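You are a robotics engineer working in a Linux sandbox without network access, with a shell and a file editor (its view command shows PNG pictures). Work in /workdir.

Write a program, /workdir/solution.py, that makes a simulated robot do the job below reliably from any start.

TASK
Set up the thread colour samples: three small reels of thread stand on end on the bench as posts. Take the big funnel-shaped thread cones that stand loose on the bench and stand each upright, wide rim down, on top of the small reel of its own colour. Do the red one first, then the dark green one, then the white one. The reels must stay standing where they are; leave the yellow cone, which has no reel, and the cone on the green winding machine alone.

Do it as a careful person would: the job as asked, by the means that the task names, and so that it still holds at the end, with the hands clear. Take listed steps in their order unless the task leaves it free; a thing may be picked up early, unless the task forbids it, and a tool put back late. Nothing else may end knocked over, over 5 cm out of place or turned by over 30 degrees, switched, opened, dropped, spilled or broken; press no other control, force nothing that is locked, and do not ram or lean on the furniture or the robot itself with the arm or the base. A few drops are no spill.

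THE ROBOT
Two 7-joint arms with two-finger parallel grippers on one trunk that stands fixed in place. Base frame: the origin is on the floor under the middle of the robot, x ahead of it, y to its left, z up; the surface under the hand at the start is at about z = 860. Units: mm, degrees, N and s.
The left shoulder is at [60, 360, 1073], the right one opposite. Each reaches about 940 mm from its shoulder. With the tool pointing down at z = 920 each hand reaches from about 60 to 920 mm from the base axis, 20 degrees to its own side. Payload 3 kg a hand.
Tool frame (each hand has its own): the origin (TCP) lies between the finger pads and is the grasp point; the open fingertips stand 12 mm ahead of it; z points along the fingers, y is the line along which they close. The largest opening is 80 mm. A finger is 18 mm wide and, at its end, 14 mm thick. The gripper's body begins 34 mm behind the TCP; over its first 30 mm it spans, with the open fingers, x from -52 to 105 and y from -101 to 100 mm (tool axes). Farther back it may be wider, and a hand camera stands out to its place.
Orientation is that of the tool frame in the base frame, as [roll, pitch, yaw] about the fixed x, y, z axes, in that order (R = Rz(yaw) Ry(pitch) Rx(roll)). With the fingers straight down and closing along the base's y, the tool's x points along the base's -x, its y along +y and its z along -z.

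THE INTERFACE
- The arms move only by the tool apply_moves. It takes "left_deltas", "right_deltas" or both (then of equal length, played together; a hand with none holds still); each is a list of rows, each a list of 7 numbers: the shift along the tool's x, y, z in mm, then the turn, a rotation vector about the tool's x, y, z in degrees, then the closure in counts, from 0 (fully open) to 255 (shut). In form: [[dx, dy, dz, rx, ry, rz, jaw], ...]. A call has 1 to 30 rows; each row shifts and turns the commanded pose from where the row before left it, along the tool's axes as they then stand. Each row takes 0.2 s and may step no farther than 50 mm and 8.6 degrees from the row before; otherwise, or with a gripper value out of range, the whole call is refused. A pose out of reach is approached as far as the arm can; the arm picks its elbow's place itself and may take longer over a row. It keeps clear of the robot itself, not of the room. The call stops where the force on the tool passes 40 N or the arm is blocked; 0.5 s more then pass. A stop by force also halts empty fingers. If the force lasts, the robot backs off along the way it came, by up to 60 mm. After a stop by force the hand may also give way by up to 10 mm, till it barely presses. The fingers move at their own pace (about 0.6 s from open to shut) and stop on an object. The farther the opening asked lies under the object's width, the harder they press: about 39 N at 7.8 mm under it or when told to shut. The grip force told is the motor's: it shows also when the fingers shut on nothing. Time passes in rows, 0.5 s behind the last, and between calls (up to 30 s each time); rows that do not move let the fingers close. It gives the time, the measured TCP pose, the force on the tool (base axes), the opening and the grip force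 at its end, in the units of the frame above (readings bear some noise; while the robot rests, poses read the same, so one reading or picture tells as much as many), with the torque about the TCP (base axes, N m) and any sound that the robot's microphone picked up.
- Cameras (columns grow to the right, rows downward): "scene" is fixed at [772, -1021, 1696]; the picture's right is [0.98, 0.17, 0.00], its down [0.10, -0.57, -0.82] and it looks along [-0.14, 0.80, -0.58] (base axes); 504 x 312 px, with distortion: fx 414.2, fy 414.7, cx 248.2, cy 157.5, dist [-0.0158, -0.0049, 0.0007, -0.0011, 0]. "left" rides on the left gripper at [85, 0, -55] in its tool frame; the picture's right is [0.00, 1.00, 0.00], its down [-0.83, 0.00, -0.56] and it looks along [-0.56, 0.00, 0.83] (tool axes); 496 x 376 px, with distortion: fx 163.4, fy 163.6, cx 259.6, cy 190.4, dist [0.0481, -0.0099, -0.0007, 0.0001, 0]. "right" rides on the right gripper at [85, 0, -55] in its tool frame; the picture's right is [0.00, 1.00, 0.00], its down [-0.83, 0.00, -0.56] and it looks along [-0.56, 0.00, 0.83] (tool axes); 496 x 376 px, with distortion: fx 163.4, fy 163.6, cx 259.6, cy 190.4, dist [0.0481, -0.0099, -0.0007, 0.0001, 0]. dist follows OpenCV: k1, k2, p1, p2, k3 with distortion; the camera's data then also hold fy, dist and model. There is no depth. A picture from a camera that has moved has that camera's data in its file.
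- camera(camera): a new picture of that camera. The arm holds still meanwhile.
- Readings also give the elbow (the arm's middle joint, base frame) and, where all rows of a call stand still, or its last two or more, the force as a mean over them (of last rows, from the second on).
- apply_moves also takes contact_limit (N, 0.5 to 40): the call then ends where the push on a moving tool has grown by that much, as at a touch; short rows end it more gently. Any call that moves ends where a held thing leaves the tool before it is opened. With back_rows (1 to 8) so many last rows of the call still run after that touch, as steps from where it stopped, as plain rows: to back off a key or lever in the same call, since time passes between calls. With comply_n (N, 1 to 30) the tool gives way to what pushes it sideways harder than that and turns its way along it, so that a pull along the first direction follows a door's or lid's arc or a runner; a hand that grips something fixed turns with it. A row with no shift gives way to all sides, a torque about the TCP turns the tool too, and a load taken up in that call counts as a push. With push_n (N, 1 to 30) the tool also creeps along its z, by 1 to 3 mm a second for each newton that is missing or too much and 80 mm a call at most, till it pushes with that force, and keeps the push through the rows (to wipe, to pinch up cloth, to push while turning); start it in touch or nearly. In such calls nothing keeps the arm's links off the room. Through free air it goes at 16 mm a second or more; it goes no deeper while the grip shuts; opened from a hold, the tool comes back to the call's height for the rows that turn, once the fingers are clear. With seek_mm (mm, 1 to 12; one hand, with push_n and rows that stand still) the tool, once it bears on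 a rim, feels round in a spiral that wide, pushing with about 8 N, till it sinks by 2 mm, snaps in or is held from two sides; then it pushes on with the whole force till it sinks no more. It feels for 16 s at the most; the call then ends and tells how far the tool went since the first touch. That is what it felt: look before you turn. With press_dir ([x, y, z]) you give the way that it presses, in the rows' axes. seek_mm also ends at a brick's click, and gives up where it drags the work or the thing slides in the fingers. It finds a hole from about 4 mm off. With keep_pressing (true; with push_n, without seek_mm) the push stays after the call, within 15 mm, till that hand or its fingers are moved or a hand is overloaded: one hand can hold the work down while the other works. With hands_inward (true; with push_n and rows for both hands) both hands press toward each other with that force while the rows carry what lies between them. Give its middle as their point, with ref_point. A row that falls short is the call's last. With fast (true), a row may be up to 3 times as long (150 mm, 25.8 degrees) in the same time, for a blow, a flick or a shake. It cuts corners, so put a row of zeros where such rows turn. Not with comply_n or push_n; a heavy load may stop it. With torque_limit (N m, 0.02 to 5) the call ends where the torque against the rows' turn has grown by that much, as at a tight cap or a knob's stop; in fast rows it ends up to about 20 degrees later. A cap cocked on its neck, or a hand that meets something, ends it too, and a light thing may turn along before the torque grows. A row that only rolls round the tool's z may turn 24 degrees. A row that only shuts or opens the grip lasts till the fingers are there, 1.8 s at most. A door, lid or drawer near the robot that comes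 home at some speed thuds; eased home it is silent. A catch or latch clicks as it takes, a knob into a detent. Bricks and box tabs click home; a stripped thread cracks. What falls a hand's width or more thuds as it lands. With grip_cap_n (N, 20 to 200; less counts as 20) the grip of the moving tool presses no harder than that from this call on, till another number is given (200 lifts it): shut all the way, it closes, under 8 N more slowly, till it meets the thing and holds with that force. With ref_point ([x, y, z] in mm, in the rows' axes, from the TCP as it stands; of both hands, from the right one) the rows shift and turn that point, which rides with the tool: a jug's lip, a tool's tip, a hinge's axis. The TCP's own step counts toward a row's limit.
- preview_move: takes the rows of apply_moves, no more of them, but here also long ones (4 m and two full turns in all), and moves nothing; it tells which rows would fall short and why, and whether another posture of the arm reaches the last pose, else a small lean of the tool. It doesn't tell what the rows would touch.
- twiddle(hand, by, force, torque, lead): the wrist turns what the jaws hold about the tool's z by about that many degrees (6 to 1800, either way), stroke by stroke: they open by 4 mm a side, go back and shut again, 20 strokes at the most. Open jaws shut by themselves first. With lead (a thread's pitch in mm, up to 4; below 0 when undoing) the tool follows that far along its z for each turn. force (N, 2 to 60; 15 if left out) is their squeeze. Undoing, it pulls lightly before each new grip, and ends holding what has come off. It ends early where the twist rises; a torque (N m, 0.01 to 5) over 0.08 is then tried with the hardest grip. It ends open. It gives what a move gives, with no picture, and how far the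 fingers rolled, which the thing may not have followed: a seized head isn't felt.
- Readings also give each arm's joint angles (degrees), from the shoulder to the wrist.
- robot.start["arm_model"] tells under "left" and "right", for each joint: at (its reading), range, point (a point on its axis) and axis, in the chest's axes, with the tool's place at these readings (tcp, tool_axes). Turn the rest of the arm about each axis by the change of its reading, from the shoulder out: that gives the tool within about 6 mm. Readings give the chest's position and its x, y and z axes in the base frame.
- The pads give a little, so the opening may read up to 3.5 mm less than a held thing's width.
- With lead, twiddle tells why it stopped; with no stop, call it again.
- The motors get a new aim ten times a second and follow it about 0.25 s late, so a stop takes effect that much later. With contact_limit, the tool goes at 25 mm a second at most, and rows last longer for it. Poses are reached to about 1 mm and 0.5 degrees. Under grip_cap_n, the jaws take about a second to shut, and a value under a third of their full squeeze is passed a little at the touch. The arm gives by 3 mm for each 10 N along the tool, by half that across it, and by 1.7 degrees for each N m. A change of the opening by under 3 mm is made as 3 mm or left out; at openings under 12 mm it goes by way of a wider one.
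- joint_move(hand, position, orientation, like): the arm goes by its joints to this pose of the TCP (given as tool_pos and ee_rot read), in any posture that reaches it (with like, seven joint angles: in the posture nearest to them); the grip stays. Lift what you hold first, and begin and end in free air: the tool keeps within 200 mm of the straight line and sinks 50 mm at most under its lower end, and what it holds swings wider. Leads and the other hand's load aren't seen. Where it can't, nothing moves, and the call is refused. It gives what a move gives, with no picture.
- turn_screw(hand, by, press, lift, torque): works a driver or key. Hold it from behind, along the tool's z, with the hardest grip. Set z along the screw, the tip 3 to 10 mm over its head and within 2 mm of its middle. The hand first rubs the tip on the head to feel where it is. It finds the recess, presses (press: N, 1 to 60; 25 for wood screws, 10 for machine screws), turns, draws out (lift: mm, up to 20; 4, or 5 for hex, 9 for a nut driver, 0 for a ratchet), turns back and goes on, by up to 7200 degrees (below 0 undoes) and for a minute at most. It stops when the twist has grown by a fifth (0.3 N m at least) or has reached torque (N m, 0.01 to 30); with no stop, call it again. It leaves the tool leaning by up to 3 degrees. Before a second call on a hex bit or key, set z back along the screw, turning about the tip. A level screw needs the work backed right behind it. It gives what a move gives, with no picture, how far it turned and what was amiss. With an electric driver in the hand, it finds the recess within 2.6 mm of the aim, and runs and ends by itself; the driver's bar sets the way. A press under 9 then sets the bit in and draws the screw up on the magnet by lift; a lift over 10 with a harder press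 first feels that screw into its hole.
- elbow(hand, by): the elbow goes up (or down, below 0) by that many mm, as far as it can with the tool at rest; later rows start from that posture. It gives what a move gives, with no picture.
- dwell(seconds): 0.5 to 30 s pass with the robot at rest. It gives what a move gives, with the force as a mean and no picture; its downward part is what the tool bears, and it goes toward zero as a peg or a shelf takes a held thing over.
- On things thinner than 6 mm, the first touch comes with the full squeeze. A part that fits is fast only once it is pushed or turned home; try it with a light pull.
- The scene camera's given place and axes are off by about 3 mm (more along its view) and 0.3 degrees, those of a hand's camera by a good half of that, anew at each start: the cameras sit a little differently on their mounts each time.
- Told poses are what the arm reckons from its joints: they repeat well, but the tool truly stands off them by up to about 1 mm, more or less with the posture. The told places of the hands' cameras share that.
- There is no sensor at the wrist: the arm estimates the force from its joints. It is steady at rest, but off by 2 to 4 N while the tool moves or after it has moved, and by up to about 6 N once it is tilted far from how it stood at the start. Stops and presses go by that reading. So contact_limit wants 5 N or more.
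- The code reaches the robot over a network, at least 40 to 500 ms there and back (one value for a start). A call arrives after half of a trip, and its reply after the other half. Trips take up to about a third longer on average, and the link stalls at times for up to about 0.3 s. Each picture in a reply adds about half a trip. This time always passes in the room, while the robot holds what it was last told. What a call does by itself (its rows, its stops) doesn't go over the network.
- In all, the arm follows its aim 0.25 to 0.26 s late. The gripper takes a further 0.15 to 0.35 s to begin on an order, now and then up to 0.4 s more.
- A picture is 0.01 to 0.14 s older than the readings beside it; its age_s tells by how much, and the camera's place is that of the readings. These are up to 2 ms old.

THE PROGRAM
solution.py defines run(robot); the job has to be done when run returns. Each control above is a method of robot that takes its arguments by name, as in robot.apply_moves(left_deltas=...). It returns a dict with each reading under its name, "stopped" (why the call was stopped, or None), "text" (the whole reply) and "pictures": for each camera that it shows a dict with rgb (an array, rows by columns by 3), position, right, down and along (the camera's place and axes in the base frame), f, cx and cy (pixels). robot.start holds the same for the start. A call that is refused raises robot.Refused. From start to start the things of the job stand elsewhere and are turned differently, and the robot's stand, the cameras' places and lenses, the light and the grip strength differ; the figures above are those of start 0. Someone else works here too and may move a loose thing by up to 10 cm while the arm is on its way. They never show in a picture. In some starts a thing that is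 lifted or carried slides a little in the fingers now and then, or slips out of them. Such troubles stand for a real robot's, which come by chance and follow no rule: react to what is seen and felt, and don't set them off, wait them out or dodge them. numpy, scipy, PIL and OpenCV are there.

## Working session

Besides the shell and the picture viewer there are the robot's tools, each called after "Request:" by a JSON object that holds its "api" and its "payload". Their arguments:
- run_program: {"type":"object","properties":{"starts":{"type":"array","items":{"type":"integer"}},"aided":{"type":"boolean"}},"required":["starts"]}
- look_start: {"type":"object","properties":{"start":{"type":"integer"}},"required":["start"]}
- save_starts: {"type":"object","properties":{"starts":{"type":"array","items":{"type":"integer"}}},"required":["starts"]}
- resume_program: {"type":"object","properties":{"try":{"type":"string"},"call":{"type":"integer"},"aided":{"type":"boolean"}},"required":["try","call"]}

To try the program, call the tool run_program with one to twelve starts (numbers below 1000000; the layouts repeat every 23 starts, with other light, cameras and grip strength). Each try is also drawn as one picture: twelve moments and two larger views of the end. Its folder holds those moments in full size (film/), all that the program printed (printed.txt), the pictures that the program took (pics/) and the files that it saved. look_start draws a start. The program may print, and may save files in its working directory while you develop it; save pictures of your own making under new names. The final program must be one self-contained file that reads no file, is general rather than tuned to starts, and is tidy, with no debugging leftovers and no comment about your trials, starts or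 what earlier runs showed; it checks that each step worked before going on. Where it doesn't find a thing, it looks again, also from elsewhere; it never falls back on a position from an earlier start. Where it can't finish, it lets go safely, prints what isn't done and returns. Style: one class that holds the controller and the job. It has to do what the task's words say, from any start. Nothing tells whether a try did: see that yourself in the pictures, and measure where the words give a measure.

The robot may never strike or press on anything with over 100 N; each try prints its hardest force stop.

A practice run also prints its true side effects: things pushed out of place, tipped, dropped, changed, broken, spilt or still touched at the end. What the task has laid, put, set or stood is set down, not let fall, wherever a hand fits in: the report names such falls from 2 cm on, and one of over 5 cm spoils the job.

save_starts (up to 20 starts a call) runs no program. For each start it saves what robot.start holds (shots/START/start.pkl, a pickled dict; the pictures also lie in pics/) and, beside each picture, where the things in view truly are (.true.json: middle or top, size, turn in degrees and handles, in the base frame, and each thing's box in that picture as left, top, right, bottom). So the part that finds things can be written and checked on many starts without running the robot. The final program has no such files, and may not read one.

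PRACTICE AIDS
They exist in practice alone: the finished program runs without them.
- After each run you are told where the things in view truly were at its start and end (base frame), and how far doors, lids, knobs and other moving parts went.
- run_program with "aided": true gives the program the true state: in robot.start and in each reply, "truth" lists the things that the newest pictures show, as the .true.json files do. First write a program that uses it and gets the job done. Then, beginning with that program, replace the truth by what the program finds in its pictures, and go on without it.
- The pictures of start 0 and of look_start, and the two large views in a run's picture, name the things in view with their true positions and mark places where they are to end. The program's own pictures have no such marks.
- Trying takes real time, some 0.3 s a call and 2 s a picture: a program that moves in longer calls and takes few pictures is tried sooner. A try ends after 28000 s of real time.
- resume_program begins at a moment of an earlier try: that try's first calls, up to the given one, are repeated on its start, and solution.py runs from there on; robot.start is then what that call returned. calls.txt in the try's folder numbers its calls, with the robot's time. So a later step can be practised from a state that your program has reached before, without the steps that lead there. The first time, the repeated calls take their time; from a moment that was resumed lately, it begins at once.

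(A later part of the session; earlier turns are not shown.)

```bash
cd /workdir && cat src/p3_see.py
```

```text
# ------------------------------------------------------------------------------------ vision

def ramp(values, zero, one):
    return np.clip((values - zero) / (one - zero), 0, 1)


def pixel_rays(picture):
    """Unit rays through all pixels, in the camera's axes."""
    rows, columns = picture["rgb"].shape[:2]
    pixels = np.mgrid[:columns, :rows].T.reshape(-1, 1, 2).astype(np.float32)
    lens = np.array([[picture["f"], 0, picture["cx"]], [0, picture["fy"], picture["cy"]], [0, 0, 1]])
    flat = cv2.undistortPoints(pixels + 0.5, lens, np.array(picture["dist"], float))
    return unit(np.dstack([flat.reshape(rows, columns, 2), np.ones((rows, columns))]))


def colour_maps(rgb, on_bench):
    """How much each pixel looks like each thread and like wood, judged against the bench."""
    red, green, blue = np.moveaxis(np.log(cv2.GaussianBlur(rgb, (0, 0), 0.7) + 6), 2, 0)
    features = np.dstack([red - green, blue - green, green])
    bench = features[on_bench][::5]
    warmth = bench[:, 0] - bench[:, 1]
    wooden = (warmth > 0.3) & (warmth < 0.85) & (bench[:, 2] > 3.8)
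    reference = np.median(bench[wooden] if wooden.sum() > 100 else bench, axis=0)
    redness, blueness, light = np.moveaxis(features - reference, 2, 0)
    paleness = blueness - 0.2 * np.maximum(light, -1)
    neutral = ramp(np.abs(redness + 0.07), 0.3, 0.2) * ramp(light, -1.4, -1.0)
    return {
        "red": ramp(redness, 0.3, 0.6),
        "green": ramp(-2 * redness - 0.5 * light, 0.5, 0.9) * ramp(blueness + 0.08 * light, 0.14, 0.04),
        "white": ramp(paleness, 0.06, 0.16) * ramp(paleness, 0.45, 0.35) * neutral,
        "yellow": ramp(paleness, -0.14, -0.28) * ramp(np.abs(redness - 0.14), 0.2, 0.12),
        "wood": ramp(np.abs(paleness), 0.14, 0.08) * neutral,
    }


def make_view(picture, rays, robot_balls, fixed):
    """A picture with its camera, its colour maps and the pixels that the robot itself covers."""
    origin = np.array(picture["position"], float)
    axes = np.array([picture["right"], picture["down"], picture["along"]], float)
    rays = rays @ axes
    offsets, radii = robot_balls[:, :3] - origin, robot_balls[:, 3]
    outside = length(offsets) > radii + 5
    limits = np.sqrt(1 - (radii[outside] / length(offsets[outside])) ** 2)
    covered = (rays[::2, ::2] @ unit(offsets[outside]).T > limits).any(axis=2)
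    covered = cv2.resize(covered.astype(np.uint8), rays.shape[1::-1]) > 0
    floor = origin + rays * ((BENCH - origin[2]) / np.minimum(rays[..., 2], -1e-3))[..., None]
    x, y = floor[..., 0], floor[..., 1]
    on_bench = (x > AREA_X[0] + 70) & (x < WALL_X) & (np.abs(y) < 600) & ~covered
    if on_bench.sum() < 2000:
        return None
    rgb = picture["rgb"].astype(np.float32)
    return Record(origin=origin, axes=axes, rgb=rgb, maps=colour_maps(rgb, on_bench),
                  covered=covered, wall=x > WALL_X, dist=picture["dist"],
                  focal=np.array([picture["f"], picture["fy"]]),
                  centre=np.array([picture["cx"], picture["cy"]]) - 0.5,
                  mount_error=(3.5, 0.006) if fixed else (1.8, 0.0035))


def project(view, points):
    x, y, depth = np.moveaxis((points - view.origin) @ view.axes.T, -1, 0)
    x, y = x / np.maximum(depth, 1), y / np.maximum(depth, 1)
    k1, k2, p1, p2, k3 = view.dist
    square = np.minimum(x * x + y * y, 4.5)
    gain = 1 + square * (k1 + square * (k2 + square * k3)) + 2 * np.clip(p1 * y + p2 * x, -0.1, 0.1)
    bent = np.stack([x * gain + p2 * square, y * gain + p1 * square], -1)
    return np.clip(bent * view.focal + view.centre, -4000, 4000)


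def sample(image, pixels, outside=0):
    """An image's values at a table (rows, columns, 2) of pixel places."""
    return cv2.remap(image, pixels.astype(np.float32), None, cv2.INTER_LINEAR, borderValue=outside)


def outlines(view, body, shift=0):
    """The convex outlines of a thing's parts, the farthest first; none if the camera is too near."""
    angles = np.linspace(0, 2 * np.pi, 24, endpoint=False)
    circle = np.column_stack([np.cos(angles), np.sin(angles)]) @ tipping(UP, body.axis).T[:2]
    eye_height = (view.origin - body.base) @ body.axis
    parts = []
    for index, rings in enumerate(SHAPES[body.kind]):
        points = np.vstack([body.base + height * body.axis + radius * circle for height, radius in rings])
        if ((points - view.origin) @ view.axes[2]).min() < 15:
            return []
        pixels = (project(view, points) + shift).astype(np.float32)
        hull = cv2.convexHull(pixels, returnPoints=False)[:, 0]
        parts.append(Record(points=points[hull], pixels=pixels[hull],
                            coloured=index == 1 or (body.kind, body.colour) == ("cone", "white"),
                            gap=max(rings[0][0] - eye_height, eye_height - rings[-1][0])))
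    return sorted(parts, key=lambda part: -part.gap)


def paint(view, parts):
    """Label picture: 0 beside the thing, 1 on its plain parts, 2 on those of its colour."""
    labels = np.zeros(view.covered.shape, np.uint8)
    for part in parts:
        corners = np.round(part.pixels * 16).astype(np.int32)
        cv2.fillConvexPoly(labels, corners, 1 + part.coloured, shift=4)
    return labels


def masks(view, colour, others):
    """Pixels that say nothing about a thing of this colour, and those that other things cover."""
    blind = view.covered | view.wall if colour == "white" else view.covered.copy()
    screens = []
    for other in others:
        shape = cv2.dilate(paint(view, outlines(view, other)), np.ones((3, 3))) > 0
        if other.colour == colour or (colour, other.kind) == ("white", "cone"):
            blind |= shape
        else:
            screens.append((length(middle(other) - view.origin), shape))
    return blind, screens


def blind_pixels(view, mask, body):
    blind, screens = mask
    distance = length(middle(body) - view.origin)
    return np.logical_or.reduce([blind] + [shape for near, shape in screens if near < distance])


def contains(part, pixels):
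    sides = np.roll(part.pixels, -1, 0) - part.pixels
    offsets = pixels[:, None] - part.pixels
    return (sides[:, 0] * offsets[..., 1] - sides[:, 1] * offsets[..., 0] > 0).all(axis=1)


def colour_border(parts):
    """Points on the visible border of a thing's colour, with normals that lead out of the colour."""
    points, normals = [], []
    for index, part in enumerate(parts):
        sides = np.roll(part.pixels, -1, 0) - part.pixels
        run = np.r_[0, np.cumsum(length(sides))]
        marks = np.linspace(0, run[-1], int(np.clip(run[-1] / 2, 12, 80)), endpoint=False)
        side = np.clip(np.searchsorted(run, marks, "right") - 1, 0, len(sides) - 1)
        share = ((marks - run[side]) / np.maximum(length(sides[side]), 1e-6))[:, None]
        pixels = part.pixels[side] + share * sides[side]
        behind = np.zeros(len(marks), bool)
        for farther in parts[:index]:
            behind[contains(farther, pixels)] = farther.coloured
        keep = behind != part.coloured
        for nearer in parts[index + 1:]:
            keep &= ~contains(nearer, pixels)
        spots = part.points[side] * (1 - share) + np.roll(part.points, -1, 0)[side] * share
        points.append(spots[keep])
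        normals.append(unit(sides[side][keep, ::-1] * [1, -1]) * (1 if part.coloured else -1))
    return np.vstack(points), np.vstack(normals)


def find_edges(view, colour, blind, pixels, normals, span):
    """How far along each normal the colour ends, within `span` pixels, and how clearly."""
    steps = np.arange(-span - 3, span + 4)
    line = pixels[:, None] + steps[:, None] * normals[:, None]
    values, unknown = sample(view.maps[colour], line), sample(blind.astype(np.float32), line, 1)
    fall = cv2.filter2D(values, -1, np.array([[1, 1, 1, 0, -1, -1, -1]]) / 3)
    fall[cv2.blur(unknown, (5, 1)) > 0.01] = 0
    best = 3 + np.argmax((fall * (1 - 0.4 * np.abs(steps) / span))[:, 3:-3], axis=1)
    fine = np.linspace(-2.5, 2.5, 11)
    shades = sample(view.rgb, pixels[:, None] + (steps[best, None] + fine)[..., None] * normals[:, None])
    contrast = shades[:, :1] - shades[:, -1:]
    share = ((shades - shades[:, -1:]) * contrast).sum(2) / ((contrast ** 2).sum(2) + 1)
    offsets = steps[best] - 2.75 + 0.5 * np.clip(share, 0, 1).sum(axis=1)
    return offsets, ramp(fall[np.arange(len(best)), best], 0.25, 0.6)


def fit(body, views, view_masks, freedoms, pivot):
    """Move a thing till its outline meets the pictures' edges; return it with a rating.

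    Each freedom is a twist (shift, turn about `pivot`) of the size by which the guess may be off.
    Each picture may also slide as a whole by as much as its camera's mounting may be off.
    """
    freedoms = np.array(freedoms, float)
    count = len(freedoms)
    blinds = [blind_pixels(view, mask, body) for view, mask in zip(views, view_masks)]
    distances = [length(middle(body) - view.origin) for view in views]
    plays = [view.focal[0] * np.hypot(view.mount_error[0] / distance, view.mount_error[1])
             for view, distance in zip(views, distances)]
    state = np.zeros(count + 2 * len(views))
    seed, slides = body, np.zeros((len(views), 2))
    for tolerance in (12, 8, 5, 3, 3):
        matrix, pull = np.eye(len(state)), -state
        for index, view in enumerate(views):
            parts = outlines(view, body)
            points, normals = colour_border(parts) if parts else ((), ())
            if len(points) < 6:
                continue
            span = int(np.clip(tolerance * view.focal[0] / distances[index] + 2, 3, 22))
            pixels = project(view, points)
            offsets, trust = find_edges(view, body.colour, blinds[index], pixels + slides[index],
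                                        normals, span)
            motions = freedoms[:, None, :3] + np.cross(freedoms[:, None, 3:], points - pivot)
            slopes = np.zeros((len(points), len(state)))
            slopes[:, :count] = 100 * ((project(view, points + motions / 100) - pixels) * normals).sum(2).T
            slopes[:, count + 2 * index:count + 2 * index + 2] = plays[index] * normals
            weights = 0.5 * trust / (1 + (2.5 * offsets / span) ** 2) ** 2
            matrix += slopes.T @ (weights[:, None] * slopes)
            pull = pull + slopes.T @ (weights * offsets)
        state = state + np.linalg.solve(matrix, pull)
        twist = state[:count] @ freedoms
        rotation = turn(twist[3:])
        body = moved(seed, pivot + rotation @ (seed.base - pivot) + twist[:3], rotation @ seed.axis)
        slides = state[count:].reshape(-1, 2) * np.array(plays)[:, None]
    body.rating, body.support = rate(body, views, blinds, slides)
    body.rating -= 0.1 * max(0, length(state[count:].reshape(-1, 2)).max() - 3)
    return body


def rate(body, views, blinds, slides):
    """How well the colour fills the thing's outline and stops there, and in how many full views."""
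    scores, weights = [0.0], [1e-6]
    for view, blind, slide in zip(views, blinds, slides):
        parts = outlines(view, body, slide)
        labels = paint(view, parts)
        inside = (labels == 2).astype(np.uint8)
        core = (cv2.erode(inside, np.ones((3, 3))) > 0) & ~blind
        ring = (cv2.dilate(inside, np.ones((9, 9))) > cv2.dilate(inside, np.ones((3, 3)))) & ~blind
        if core.sum() < 12 or ring.sum() < 25:
            continue
        whole = max(cv2.contourArea(part.pixels) for part in parts)
        values = view.maps[body.colour]
        scores.append(values[core].mean() - values[ring].mean())
        flange = (cv2.erode((labels == 1).astype(np.uint8), np.ones((5, 5))) > 0) & ~blind
        if body.kind == "reel" and flange.sum() > 8:
            scores[-1] -= 0.4 * (1 - view.maps["wood"][flange].mean())
        weights.append(min(1, 1.5 * ((inside > 0) & ~blind).sum() / whole) * min(1, core.sum() / 120))
    return np.average(scores, weights=weights), sum(weights)


def rough_scores(kind, colour, bases, axes, views, view_masks):
    """A quick score for many poses: the colour on the near side, less that just beside it."""
    heights = np.array([15, 40, 65, 90] if kind == "cone" else [10, 22, 34])
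    radii = thread_radius(kind, heights)[:, None]
    spine = bases[:, None] + heights[:, None] * axes[:, None]
    total = np.zeros(len(bases))
    for view, (blind, _) in zip(views, view_masks):
        values = view.maps[colour] * ~blind
        across = unit(np.cross(axes, view.origin - bases))[:, None]
        toward = np.cross(across, axes[:, None])
        inner = [spine + radii * (a * across + t * toward) for a, t in ((-0.7, 0.7), (0, 1), (0.7, 0.7))]
        outer = [spine + (radii + 8) * across, spine - (radii + 8) * across,
                 bases[:, None] + (radii[0] + 12) * toward]
        beside = sample(values, project(view, np.hstack(outer)))
        total += sample(values, project(view, np.hstack(inner))).mean(axis=1)
        total -= 0.7 * (beside.mean(axis=1) + beside.max(axis=1) / 2)
    return total


def resting_freedoms(body):
    slides = [(20, 0, 0, 0, 0, 0), (0, 20, 0, 0, 0, 0)]
    return slides if upright(body) else slides + [(0, 0, 0, 0, 0, 0.3)]


def refit(body, views, view_masks):
    return fit(body, views, view_masks, resting_freedoms(body), middle(body))


def search(kind, colour, views, view_masks, lying=False):
    """The best fit of a thing that stands, or lies, anywhere on the bench; None if there is none."""
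    step = 10 if kind == "cone" else 5
    spots = np.mgrid[AREA_X[0]:AREA_X[1]:step, AREA_Y[0]:AREA_Y[1]:step].reshape(2, -1).T
    spots = np.column_stack([spots, np.full(len(spots), BENCH + 26)])
    hits = sum(sample(view.maps[colour] * ~blind, project(view, spots[:, None]))[:, 0]
               for view, (blind, _) in zip(views, view_masks))
    spots = spots[np.argsort(-hits)[:min(1200 if lying else 6000, (hits > 0.3).sum())]]
    if not len(spots):
        return None
    if lying:
        slanted = np.array([np.cos(LYING_SLOPE), 0, -np.sin(LYING_SLOPE)])
        axes = np.tile(turn(np.outer(np.radians(np.arange(0, 360, 15)), UP)) @ slanted, (len(spots), 1))
        bases = np.repeat(spots, 24, axis=0) - 50 * axes
    else:
        axes, bases = np.tile(UP, (len(spots), 1)), spots - 26 * UP
    scores = rough_scores(kind, colour, bases, axes, views, view_masks)
    fits = []
    while len(fits) < 10 and scores.max() > 0.2:
        best = scores.argmax()
        fits.append(refit(thing(kind, colour, bases[best], axes[best]), views, view_masks))
        scores[length(bases - bases[best]) < 4 * step] = 0
    return max(fits, key=merit, default=None)


def merit(body):
    """A fit's rating, lowered where little of the thing was seen."""
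    return body.rating * body.support / (body.support + 0.3)
```

```bash
cd /workdir && cat src/p4_job.py
```

```text
# --------------------------------------------------------------------------------------- job

class ThreadSamples:
    """Keeps track of the things, drives the arms and does the job.

    A step that fails raises RuntimeError; the job then frees its hands, looks again and goes on.
    """

    KEYS = ([("cone", colour) for colour in ("red", "green", "yellow", "white")]
            + [("reel", colour) for colour in ORDER])

    def __init__(self, robot):
        self.robot = robot
        self.readings = robot.start
        self.arms = {hand: load_arm(robot.start, hand) for hand in SIDE}
        self.rays = {name: pixel_rays(picture) for name, picture in robot.start["pictures"].items()}
        self.random = np.random.default_rng(0)
        self.jaws = dict.fromkeys(SIDE, OPEN)
        self.things = {}  # where each (kind, colour) was last seen at rest
        self.missing = set(self.KEYS)
        self.carrier = None  # the hand that holds a cone
        self.load = None  # that cone, in the tool's axes
        self.cells = np.mgrid[AREA_X[0]:AREA_X[1]:10, AREA_Y[0]:AREA_Y[1]:10, BENCH:BENCH + 1].T[0]
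        self.bare = np.zeros(self.cells.shape[:2], bool)  # cells seen to be bare bench

    # ------------------------------------------------------------------------------ readings

    def pose(self, hand):
        frame = Rotation.from_euler("xyz", self.readings[f"{hand}_ee_rot"], degrees=True)
        return np.array(self.readings[f"{hand}_tool_pos"]), frame.as_matrix()

    def angles(self, hand):
        return np.array([self.readings[f"{hand}_joint angles"]], float)

    def opening(self, hand):
        return self.readings[f"{hand}_gripper_width"]

    def balls(self, hand):
        return robot_balls(self.arms[hand], self.angles(hand), hand_balls(self.opening(hand)))[0]

    def carried(self):
        """The held cone in the base frame."""
        place, frame = self.pose(self.carrier)
        return moved(self.load, place + frame @ self.load.base, frame @ self.load.axis)

    def hold(self, hand, cone):
        place, frame = self.pose(hand)
        self.carrier, self.load = hand, moved(cone, (cone.base - place) @ frame, cone.axis @ frame)

    def others(self, key):
        return [body for other, body in self.things.items() if other != key]

    @staticmethod
    def other_hand(hand):
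        return "right" if hand == "left" else "left"

    # -------------------------------------------------------------------------------- moving

    def play(self, hand, rows, **limits):
        """Run rows till they end or the arm is stopped; tell why it was."""
        for first in range(0, len(rows), 30):
            self.readings = self.robot.apply_moves(**{f"{hand}_deltas": rows[first:first + 30]}, **limits)
            if hand == self.carrier and self.opening(hand) < 30:
                self.missing.add(("cone", self.load.colour))
                self.carrier = self.load = None
                raise RuntimeError("the cone slipped out of the fingers")
            if self.readings["stopped"]:
                return self.readings["stopped"]
        return None

    def move(self, hand, places, turns, pace, **limits):
        """Pass through places in straight legs, turned from the present frame by `turns`."""
        place, start = self.pose(hand)
        rotvec, rows, course = np.zeros(3), [], np.zeros(3)
        for goal, goal_rotvec in zip(places, turns):
            shift, change = goal - place, goal_rotvec - rotvec
            count = int(np.ceil(max(length(shift) / pace, np.degrees(length(change)) / min(8, pace / 3))))
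            if count and rows and unit(shift) @ course < 0.7:
                rows.append([0] * 6 + [self.jaws[hand]])
            for step in range(count):
                frame = turn(rotvec + change * step / count) @ start
                row = np.r_[shift @ frame, np.degrees(change @ frame)] / count
                rows.append(row.tolist() + [self.jaws[hand]])
            place, rotvec, course = goal, goal_rotvec, unit(shift) if count else course
        return self.play(hand, rows, **limits)

    def slide(self, hand, place, frame=None, pace=15, **limits):
        """One straight move; tell why it was stopped, if it was."""
        change = np.zeros(3) if frame is None else turn_between(self.pose(hand)[1], frame)
        return self.move(hand, [place], [change], pace, **limits)

    def rise(self, hand, height):
        if self.slide(hand, self.pose(hand)[0] + height * UP, pace=12):
            raise RuntimeError("the hand was stopped on its way up")

    def set_jaws(self, hand, closure):
        self.jaws[hand] = closure
        self.play(hand, [[0] * 6 + [closure]])

    def travel(self, hand, place, frame):
        """Go to a pose by a path that clears everything."""
        for spread in (60, 130):
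            path = self.route(hand, place, frame, spread)
            if path:
                break
        else:
            raise RuntimeError(f"no clear path for the {hand} hand")
        stopped = self.move(hand, *path, pace=20 if hand == self.carrier else 40)
        if stopped or length(self.pose(hand)[0] - place) > 12:
            raise RuntimeError(f"the {hand} hand did not arrive: {stopped or 'out of reach'}")

    def station(self, hand, pose):
        """Go to one of the poses that are given for the left hand, unless the hand is there."""
        (x, y, z), heading, tilt = pose
        place, frame = np.array([x, SIDE[hand] * y, z], float), tool_frame(SIDE[hand] * heading, tilt)
        if length(self.pose(hand)[0] - place) > 15:
            self.travel(hand, place, frame)

    # ------------------------------------------------------------------------------ planning

    def route(self, hand, goal, goal_frame, spread, count=160):
        """The best of many paths that go up, across by way of two bends, and down; or None."""
        arm, laden = self.arms[hand], hand == self.carrier
        start, frame = self.pose(hand)
        chance = self.random
        levels = chance.uniform(*((985, 1150) if laden else (1000, 1220)), (count, 1))
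        levels = levels + chance.normal(0, 20, (count, 2)).clip(0)
        ends = np.tile([start, goal], (count, 1, 1))
        lift = np.maximum(levels - ends[..., 2], 0)[..., None]
        homeward = unit((arm.points[0] - ends) * [1, 1, 0])
        tops = ends + lift * (UP + chance.choice([0, 0, 0.5, 1], (count, 2, 1)) * homeward)
        bends = np.array([[0.7, 0.3], [0.3, 0.7]]) @ tops
        bends[..., 2] = np.where(chance.random((count, 1)) < 0.5, levels, bends[..., 2])
        bends[..., :2] += chance.normal(0, spread, (count, 2, 2)) * chance.choice([0, 0.5, 1], (count, 1, 1))
        keys = np.concatenate([ends[:, :1], tops[:, :1], bends, tops[:, 1:], ends[:, 1:]], 1)
        progress = np.array([0, 0, 0.3, 0.7, 1, 1])
        rotvecs = np.tile(turn_between(frame, goal_frame), (count, 1))
        if length(rotvecs[0]) > 1.2:
            rotvecs[::2] -= 2 * np.pi * unit(rotvecs[0])

        tool = hand_balls(self.opening(hand))
        if laden:
            tool = np.vstack([tool, cone_balls(self.load)])
        things, idle = list(self.things.values()), self.balls(self.other_hand(hand))
        idle = idle[idle[:, 3] > 18]
        angles = np.repeat(self.angles(hand), count, axis=0)
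        at_start = clearance(robot_balls(arm, angles[:1], tool), things, idle)[0]
        cost, places, share = np.zeros(count), keys[:, 0], 0
        for leg, steps in enumerate((5, 8, 10, 8, 5)):
            for part in np.arange(1, steps + 1) / steps:
                last_places, last_share = places, share
                places = keys[:, leg] + part * (keys[:, leg + 1] - keys[:, leg])
                share = progress[leg] + part * (progress[leg + 1] - progress[leg])
                frames = turn(share * rotvecs) @ frame
                angles = follow(arm, angles, places, frames, 3)
                free = clearance(robot_balls(arm, angles, tool), things, idle)
                toll = 1 + 0.3 * strain(arm, angles, places, frames) + crowding(free, min(6, at_start - 1))
                if laden:
                    toll += self.drop_risk(places + frames @ self.load.base)
                cost += toll * (length(places - last_places) + 80 * (share - last_share) * length(rotvecs) + 0.1)
        best = cost.argmin()
        return (keys[best, 1:], np.outer(progress[1:], rotvecs[best])) if np.isfinite(cost[best]) else None

    def drop_risk(self, bases):
        """What it costs to carry a cone high, or over other things."""
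        risk = (bases[:, 2] - BENCH) / 80
        for body in self.things.values():
            risk += 4 * ramp(length((bases - middle(body))[:, :2]), 95, 55)
        return risk

    def pose_costs(self, hand, places, frames, key):
        """How crowded and awkward it is to open the hand in each pose and to rise from it."""
        arm = self.arms[hand]
        angles = postures(arm, places, frames)
        above = follow(arm, angles, places + HOVER * UP, frames, 5)
        free = clearance(robot_balls(arm, angles, hand_balls(80)), self.others(key), ())
        return crowding(free) + np.maximum(strain(arm, angles, places, frames),
                                           strain(arm, above, places + HOVER * UP, frames))

    def bearing(self, hand, place):
        x, y, _ = place - self.arms[hand].points[0]
        return np.degrees(np.arctan2(y, x))

    def grasps(self, cone):
        """For each hand and tilt, the cost and the tool frame of the best heading on this cone."""
        costs, frames = [], []
        for hand in SIDE:
            lying_toward = np.degrees(np.arctan2(cone.axis[1], cone.axis[0]))
            first = self.bearing(hand, cone.base) if upright(cone) else lying_toward
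            options = tipping(UP, cone.axis) @ tool_frame(*np.meshgrid(first + HEADINGS, TILTS))
            flat = options.reshape(-1, 3, 3)
            places = np.tile(cone.base + GRIP_HEIGHT * cone.axis, (len(flat), 1))
            table = self.pose_costs(hand, places, flat, ("cone", cone.colour)).reshape(options.shape[:2])
            table += (HEADINGS / (90 if upright(cone) else 8)) ** 2 + ((TILTS[:, None] - 20) / 35) ** 2
            costs.extend(table.min(axis=1))
            frames.extend(options[np.arange(len(TILTS)), table.argmin(axis=1)])
        return np.array(costs), frames

    def seat(self, colour):
        """Where the cone's foot belongs: on its reel, a little away from a very close neighbour."""
        seat = self.things["reel", colour].base + REEL_HEIGHT * UP
        for body in self.things.values():
            if body.colour != colour and body.base[2] > BENCH + 45:
                away = (seat - body.base) * [1, 1, 0]
                seat = seat + unit(away) * np.clip(79 - length(away), 0, 3)
        return seat

    def free_spots(self, cone, count):
        """Places on the bare bench, among the things but clear of them, the handiest first."""
        bare = self.bare | (length((self.cells - cone.base)[..., :2]) < 45)
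        spots = self.cells[cv2.erode(bare.astype(np.uint8), np.ones((9, 9))) > 0]
        bases = np.array([body.base for body in self.things.values()])[:, :2]
        spots = spots[((spots[:, :2] >= bases.min(axis=0)) & (spots[:, :2] <= bases.max(axis=0))).all(axis=1)]
        feet = np.column_stack([spots + 20 * UP, np.full(len(spots), 33)])
        room = np.min([gaps(feet, body) for body in self.others(("cone", cone.colour))], axis=0)
        worth = np.where(room > 25, 2 * np.minimum(room, 90) - length(spots - cone.base), -np.inf)
        chosen = []
        while len(chosen) < count and np.isfinite(worth).any():
            chosen.append(spots[worth.argmax()])
            worth[length(spots - chosen[-1]) < 45] = -np.inf
        return chosen

    def plan(self, colour):
        """Choose the hand, its grasp frame, and a spot on the way if the cone needs a new grasp."""
        cone = self.things["cone", colour]
        picks, frames = self.grasps(cone)
        seats, _ = self.grasps(moved(cone, self.seat(colour)))
        costs, stop = picks + seats, None
        if costs.min() > 10 and np.isfinite(seats.min()):
            for spot in self.free_spots(cone, 20):
                stops, _ = self.grasps(moved(cone, spot))
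                by_way = picks + stops + (stops + seats).min() + 5 + length(spot - cone.base) / 200
                if by_way.min() < costs.min():
                    costs, stop = by_way, spot
        best = costs.argmin()
        if not np.isfinite(costs[best]):
            raise RuntimeError(f"no clear grasp takes the {colour} cone to its reel")
        return list(SIDE)[best // len(TILTS)], frames[best], stop

    def release_pose(self, foot):
        """The best tool pose in which the held cone stands upright at `foot`; None if there is none."""
        hand, cone = self.carrier, self.carried()
        frame = self.pose(hand)[1]
        righted = tipping(cone.axis, UP) @ frame
        heading = np.degrees(np.arctan2(-righted[0, 1], righted[1, 1]))
        swings = np.r_[0, self.bearing(hand, foot) + HEADINGS - heading]
        frames = turn(np.outer(np.radians(swings), UP)) @ righted
        places = foot - frames @ self.load.base
        costs = self.pose_costs(hand, places, frames, ("cone", cone.colour))
        costs += (((heading + swings - self.bearing(hand, foot) + 180) % 360 - 180) / 90) ** 2
        costs += length(turn_between(frame, frames)) * 0.5
        best = costs.argmin()
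        return (places[best], frames[best]) if np.isfinite(costs[best]) else None

    # ------------------------------------------------------------------------------- looking

    def take_views(self, cameras):
        balls = np.vstack([self.balls(hand) for hand in SIDE])
        balls[:, 3] += np.where(balls[:, 3] > 30, 8, 1)
        views = []
        for name in cameras:
            picture = self.robot.camera(camera=name)["pictures"][name]
            views.append(make_view(picture, self.rays[name], balls, name not in SIDE))
        return [view for view in views if view]

    def look(self, *cameras):
        """Bring all things up to date from new pictures; tell whether all is as it was."""
        views = self.take_views(cameras)
        if not views:
            return True
        for view in views:
            self.bare |= sample(view.maps["wood"] * ~view.covered, project(view, self.cells)) > 0.6
        if self.carrier:
            self.find_load(views)
        unchanged = True
        for key in self.KEYS:
            if not (self.carrier and key == ("cone", self.load.colour)):
                unchanged &= self.find(key, views)
        return unchanged

    def find(self, key, views):
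        """Check one thing against the views, and search for it if it is not in its place."""
        kind, colour = key
        others = [body for other, body in self.things.items() if other != key and other not in self.missing]
        view_masks = [masks(view, colour, others + ([self.carried()] if self.carrier else [])) for view in views]
        known, was_missing = self.things.get(key), key in self.missing
        if not was_missing:
            seen = refit(known, views, view_masks)
            if seen.support < 0.5:
                return True
            if seen.rating > 0.72:
                self.things[key] = seen
                return length(seen.base - known.base) < 10
            self.missing.add(key)
        fits = [search(kind, colour, views, view_masks)]
        if kind == "cone" and not (fits[0] and fits[0].rating > 0.9):
            fits.append(search(kind, colour, views, view_masks, lying=True))
        if kind == "cone" and ("reel", colour) in self.things:
            fits.append(refit(thing(kind, colour, self.seat(colour)), views, view_masks))
        best = max(filter(None, fits), key=merit, default=None)
        if best and best.rating > 0.72 and best.support > 0.9:
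            self.things[key] = best
            self.missing.discard(key)
            return known is not None and length(best.base - known.base) < 10
        return was_missing

    def find_load(self, views):
        """Measure how the cone sits between the fingers, where it may have slid or swung."""
        cone = self.carried()
        place, frame = self.pose(self.carrier)
        closing = frame[:, 1]
        across, still = np.cross(closing, cone.axis), np.zeros(3)
        freedoms = [np.r_[5 * across, still], np.r_[1.5 * closing, still], np.r_[8 * cone.axis, still],
                    np.r_[still, 0.15 * closing], np.r_[still, 0.04 * across]]
        view_masks = [masks(view, cone.colour, self.others(("cone", cone.colour))) for view in views]
        best = fit(cone, views, view_masks, freedoms, place)
        if best.rating < 0.85:
            for swing in np.radians([-40, -25, -12, 0, 12, 25, 40]):
                rotation = turn(swing * closing)
                for sunk in (0, 12):
                    seed = moved(cone, place + rotation @ (cone.base - place - sunk * cone.axis),
                                 rotation @ cone.axis)
                    other = fit(seed, views, view_masks, freedoms, place)
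                    best = other if merit(other) > merit(best) + 0.04 else best
        if best.rating > 0.6 and best.support > 0.1:
            self.hold(self.carrier, best)

    def wanted(self):
        """The things of the job whose place is not known."""
        return sorted(key for key in self.missing if key[1] in ORDER)

    def survey(self, lookouts=(None, *LOOKOUTS)):
        """Look from here and then from one place after another, till nothing is missing."""
        for lookout in lookouts:
            if not self.wanted():
                return
            for hand in SIDE:
                if lookout and hand != self.carrier:
                    try:
                        self.station(hand, lookout)
                    except RuntimeError as error:
                        print(f"Looking from where the hand is: {error}.")
            self.look("left", "right", "scene")
        if self.wanted():
            raise RuntimeError("cannot find the " + ", ".join(f"{c} {kind}" for kind, c in self.wanted()))

    # -------------------------------------------------------------------------------- the job

    def is_done(self, colour):
        if {("cone", colour), ("reel", colour)} & (self.missing | (set(self.KEYS) - set(self.things))):
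            return False
        cone, reel = self.things["cone", colour], self.things["reel", colour]
        return upright(cone) and length(cone.base - reel.base - REEL_HEIGHT * UP) < 9

    def pick_up(self, colour):
        """Take the cone and lift it; return the spot where it is to change grasps, if any."""
        key = "cone", colour
        for _ in range(6):
            self.survey()
            hand, frame, stop = self.plan(colour)

            def grip_place():
                return self.things[key].base + GRIP_HEIGHT * self.things[key].axis

            self.station(self.other_hand(hand), PARK)
            self.travel(hand, grip_place() + HOVER * UP, frame)
            if not self.look(hand):
                continue
            self.slide(hand, grip_place() + 45 * UP, frame)
            stopped = self.slide(hand, grip_place(), frame, pace=5, contact_limit=8)
            if stopped or not self.look(hand):
                self.rise(hand, HOVER)
                self.look("left", "right", "scene")
                continue
            if length(self.pose(hand)[0] - grip_place()) > 2:
                self.slide(hand, grip_place(), frame)
            self.set_jaws(hand, SHUT)
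            if abs(self.opening(hand) - GRIP_WIDTH) > 7:
                self.missing.add(key)
                raise RuntimeError("the fingers did not close on the cone as expected")
            self.hold(hand, self.things[key])
            del self.things[key]
            self.rise(hand, 35)
            self.look(hand)
            return stop
        raise RuntimeError(f"the {colour} cone was not where the hand came for it")

    def touch_down(self, hand, depth):
        """Lower the hand till it is stopped twice at one height; False if it sinks by `depth`."""
        floor, last = self.pose(hand)[0] - depth * UP, np.inf
        for _ in range(6):
            if not self.slide(hand, floor, pace=1.5, contact_limit=5):
                break
            height = self.pose(hand)[0][2]
            if last - height < 1.5:
                return True
            last = height
        return False

    def let_go(self):
        """Open the fingers round the cone where it stands, and rise clear of it."""
        hand, cone = self.carrier, self.carried()
        level = BENCH + REEL_HEIGHT * (cone.base[2] > BENCH + REEL_HEIGHT / 2)
        self.things["cone", cone.colour] = moved(cone, [*cone.base[:2], level])
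        self.carrier = self.load = None
        self.set_jaws(hand, OPEN)
        self.rise(hand, HOVER)
        self.look(hand)

    def set_down(self, spot=None):
        """Stand the held cone on its reel, or on a spot of the bench."""
        hand, colour = self.carrier, self.load.colour

        def foot():
            return self.seat(colour) if spot is None else spot

        def in_line(offset, angle):
            cone = self.carried()
            return (length((cone.base - foot())[:2]) < offset
                    and cone.axis[2] > np.cos(np.radians(angle)))

        def come_to(height):
            frame = tipping(self.carried().axis, UP) @ self.pose(hand)[1]
            return not self.slide(hand, foot() + height * UP - frame @ self.load.base, frame, pace=6)

        for _ in range(6):
            self.survey()
            pose = self.release_pose(foot())
            if pose is None:
                raise RuntimeError("the cone cannot be set down there with this grasp")
            self.travel(hand, pose[0] + 38 * UP, pose[1])
            if not (self.look(hand) and in_line(12, 8)):
                continue
            if come_to(14) and self.look(hand) and in_line(8, 5):
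                come_to(8)
                if self.touch_down(hand, 20) and self.look(hand) and in_line(6, 6):
                    if abs(self.carried().base[2] - foot()[2]) < 8:
                        return self.let_go()
            self.rise(hand, max(5, foot()[2] + 38 - self.carried().base[2]))
            self.look(hand)
        raise RuntimeError("the cone did not come to rest in its place")

    def free_hands(self):
        """After a failed step: put a held cone down on the bench, open the hands and lift them."""
        try:
            if self.carrier:
                for spot in self.free_spots(self.carried(), 20):
                    if self.release_pose(spot):
                        self.set_down(spot)
                        break
        except (RuntimeError, self.robot.Refused) as error:
            print(f"While putting the cone back: {error}.")
        try:
            if self.carrier:
                self.touch_down(self.carrier, self.carried().base[2] - BENCH + 12)
                self.let_go()
        except (RuntimeError, self.robot.Refused) as error:
            print(f"While letting go: {error}.")
        for hand in SIDE:
            if self.jaws[hand] != OPEN:
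                self.set_jaws(hand, OPEN)
            place = self.pose(hand)[0]
            if place[2] < 1080:
                self.slide(hand, np.r_[place[:2], 1090], pace=12)

    def do_colour(self, colour):
        """Work on one cone till it is seen to stand on its reel; False if that cannot be had."""
        for _ in range(7):
            try:
                self.survey()
                if self.is_done(colour):
                    return True
                self.set_down(self.pick_up(colour))
            except (RuntimeError, self.robot.Refused) as error:
                print(f"The {colour} cone: {error}.")
                self.free_hands()
                self.look("left", "right", "scene")
        return self.is_done(colour)

    def run(self):
        try:
            self.survey(LOOKOUTS)
        except RuntimeError as error:
            print(f"At the outset: {error}.")
        for _ in range(2):
            finished = all(self.do_colour(colour) for colour in ORDER)
            for hand in SIDE:
                try:
                    self.station(hand, LOOKOUTS[0])
                except RuntimeError as error:
                    print(f"While withdrawing: {error}.")
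            self.look("left", "right", "scene")
            left_over = [colour for colour in ORDER if not self.is_done(colour)]
            if not (finished and left_over):
                break
        print(f"Not done: the {', '.join(left_over)} cone." if left_over
              else "All three cones stand on their reels.")


def run(robot):
    ThreadSamples(robot).run()
```

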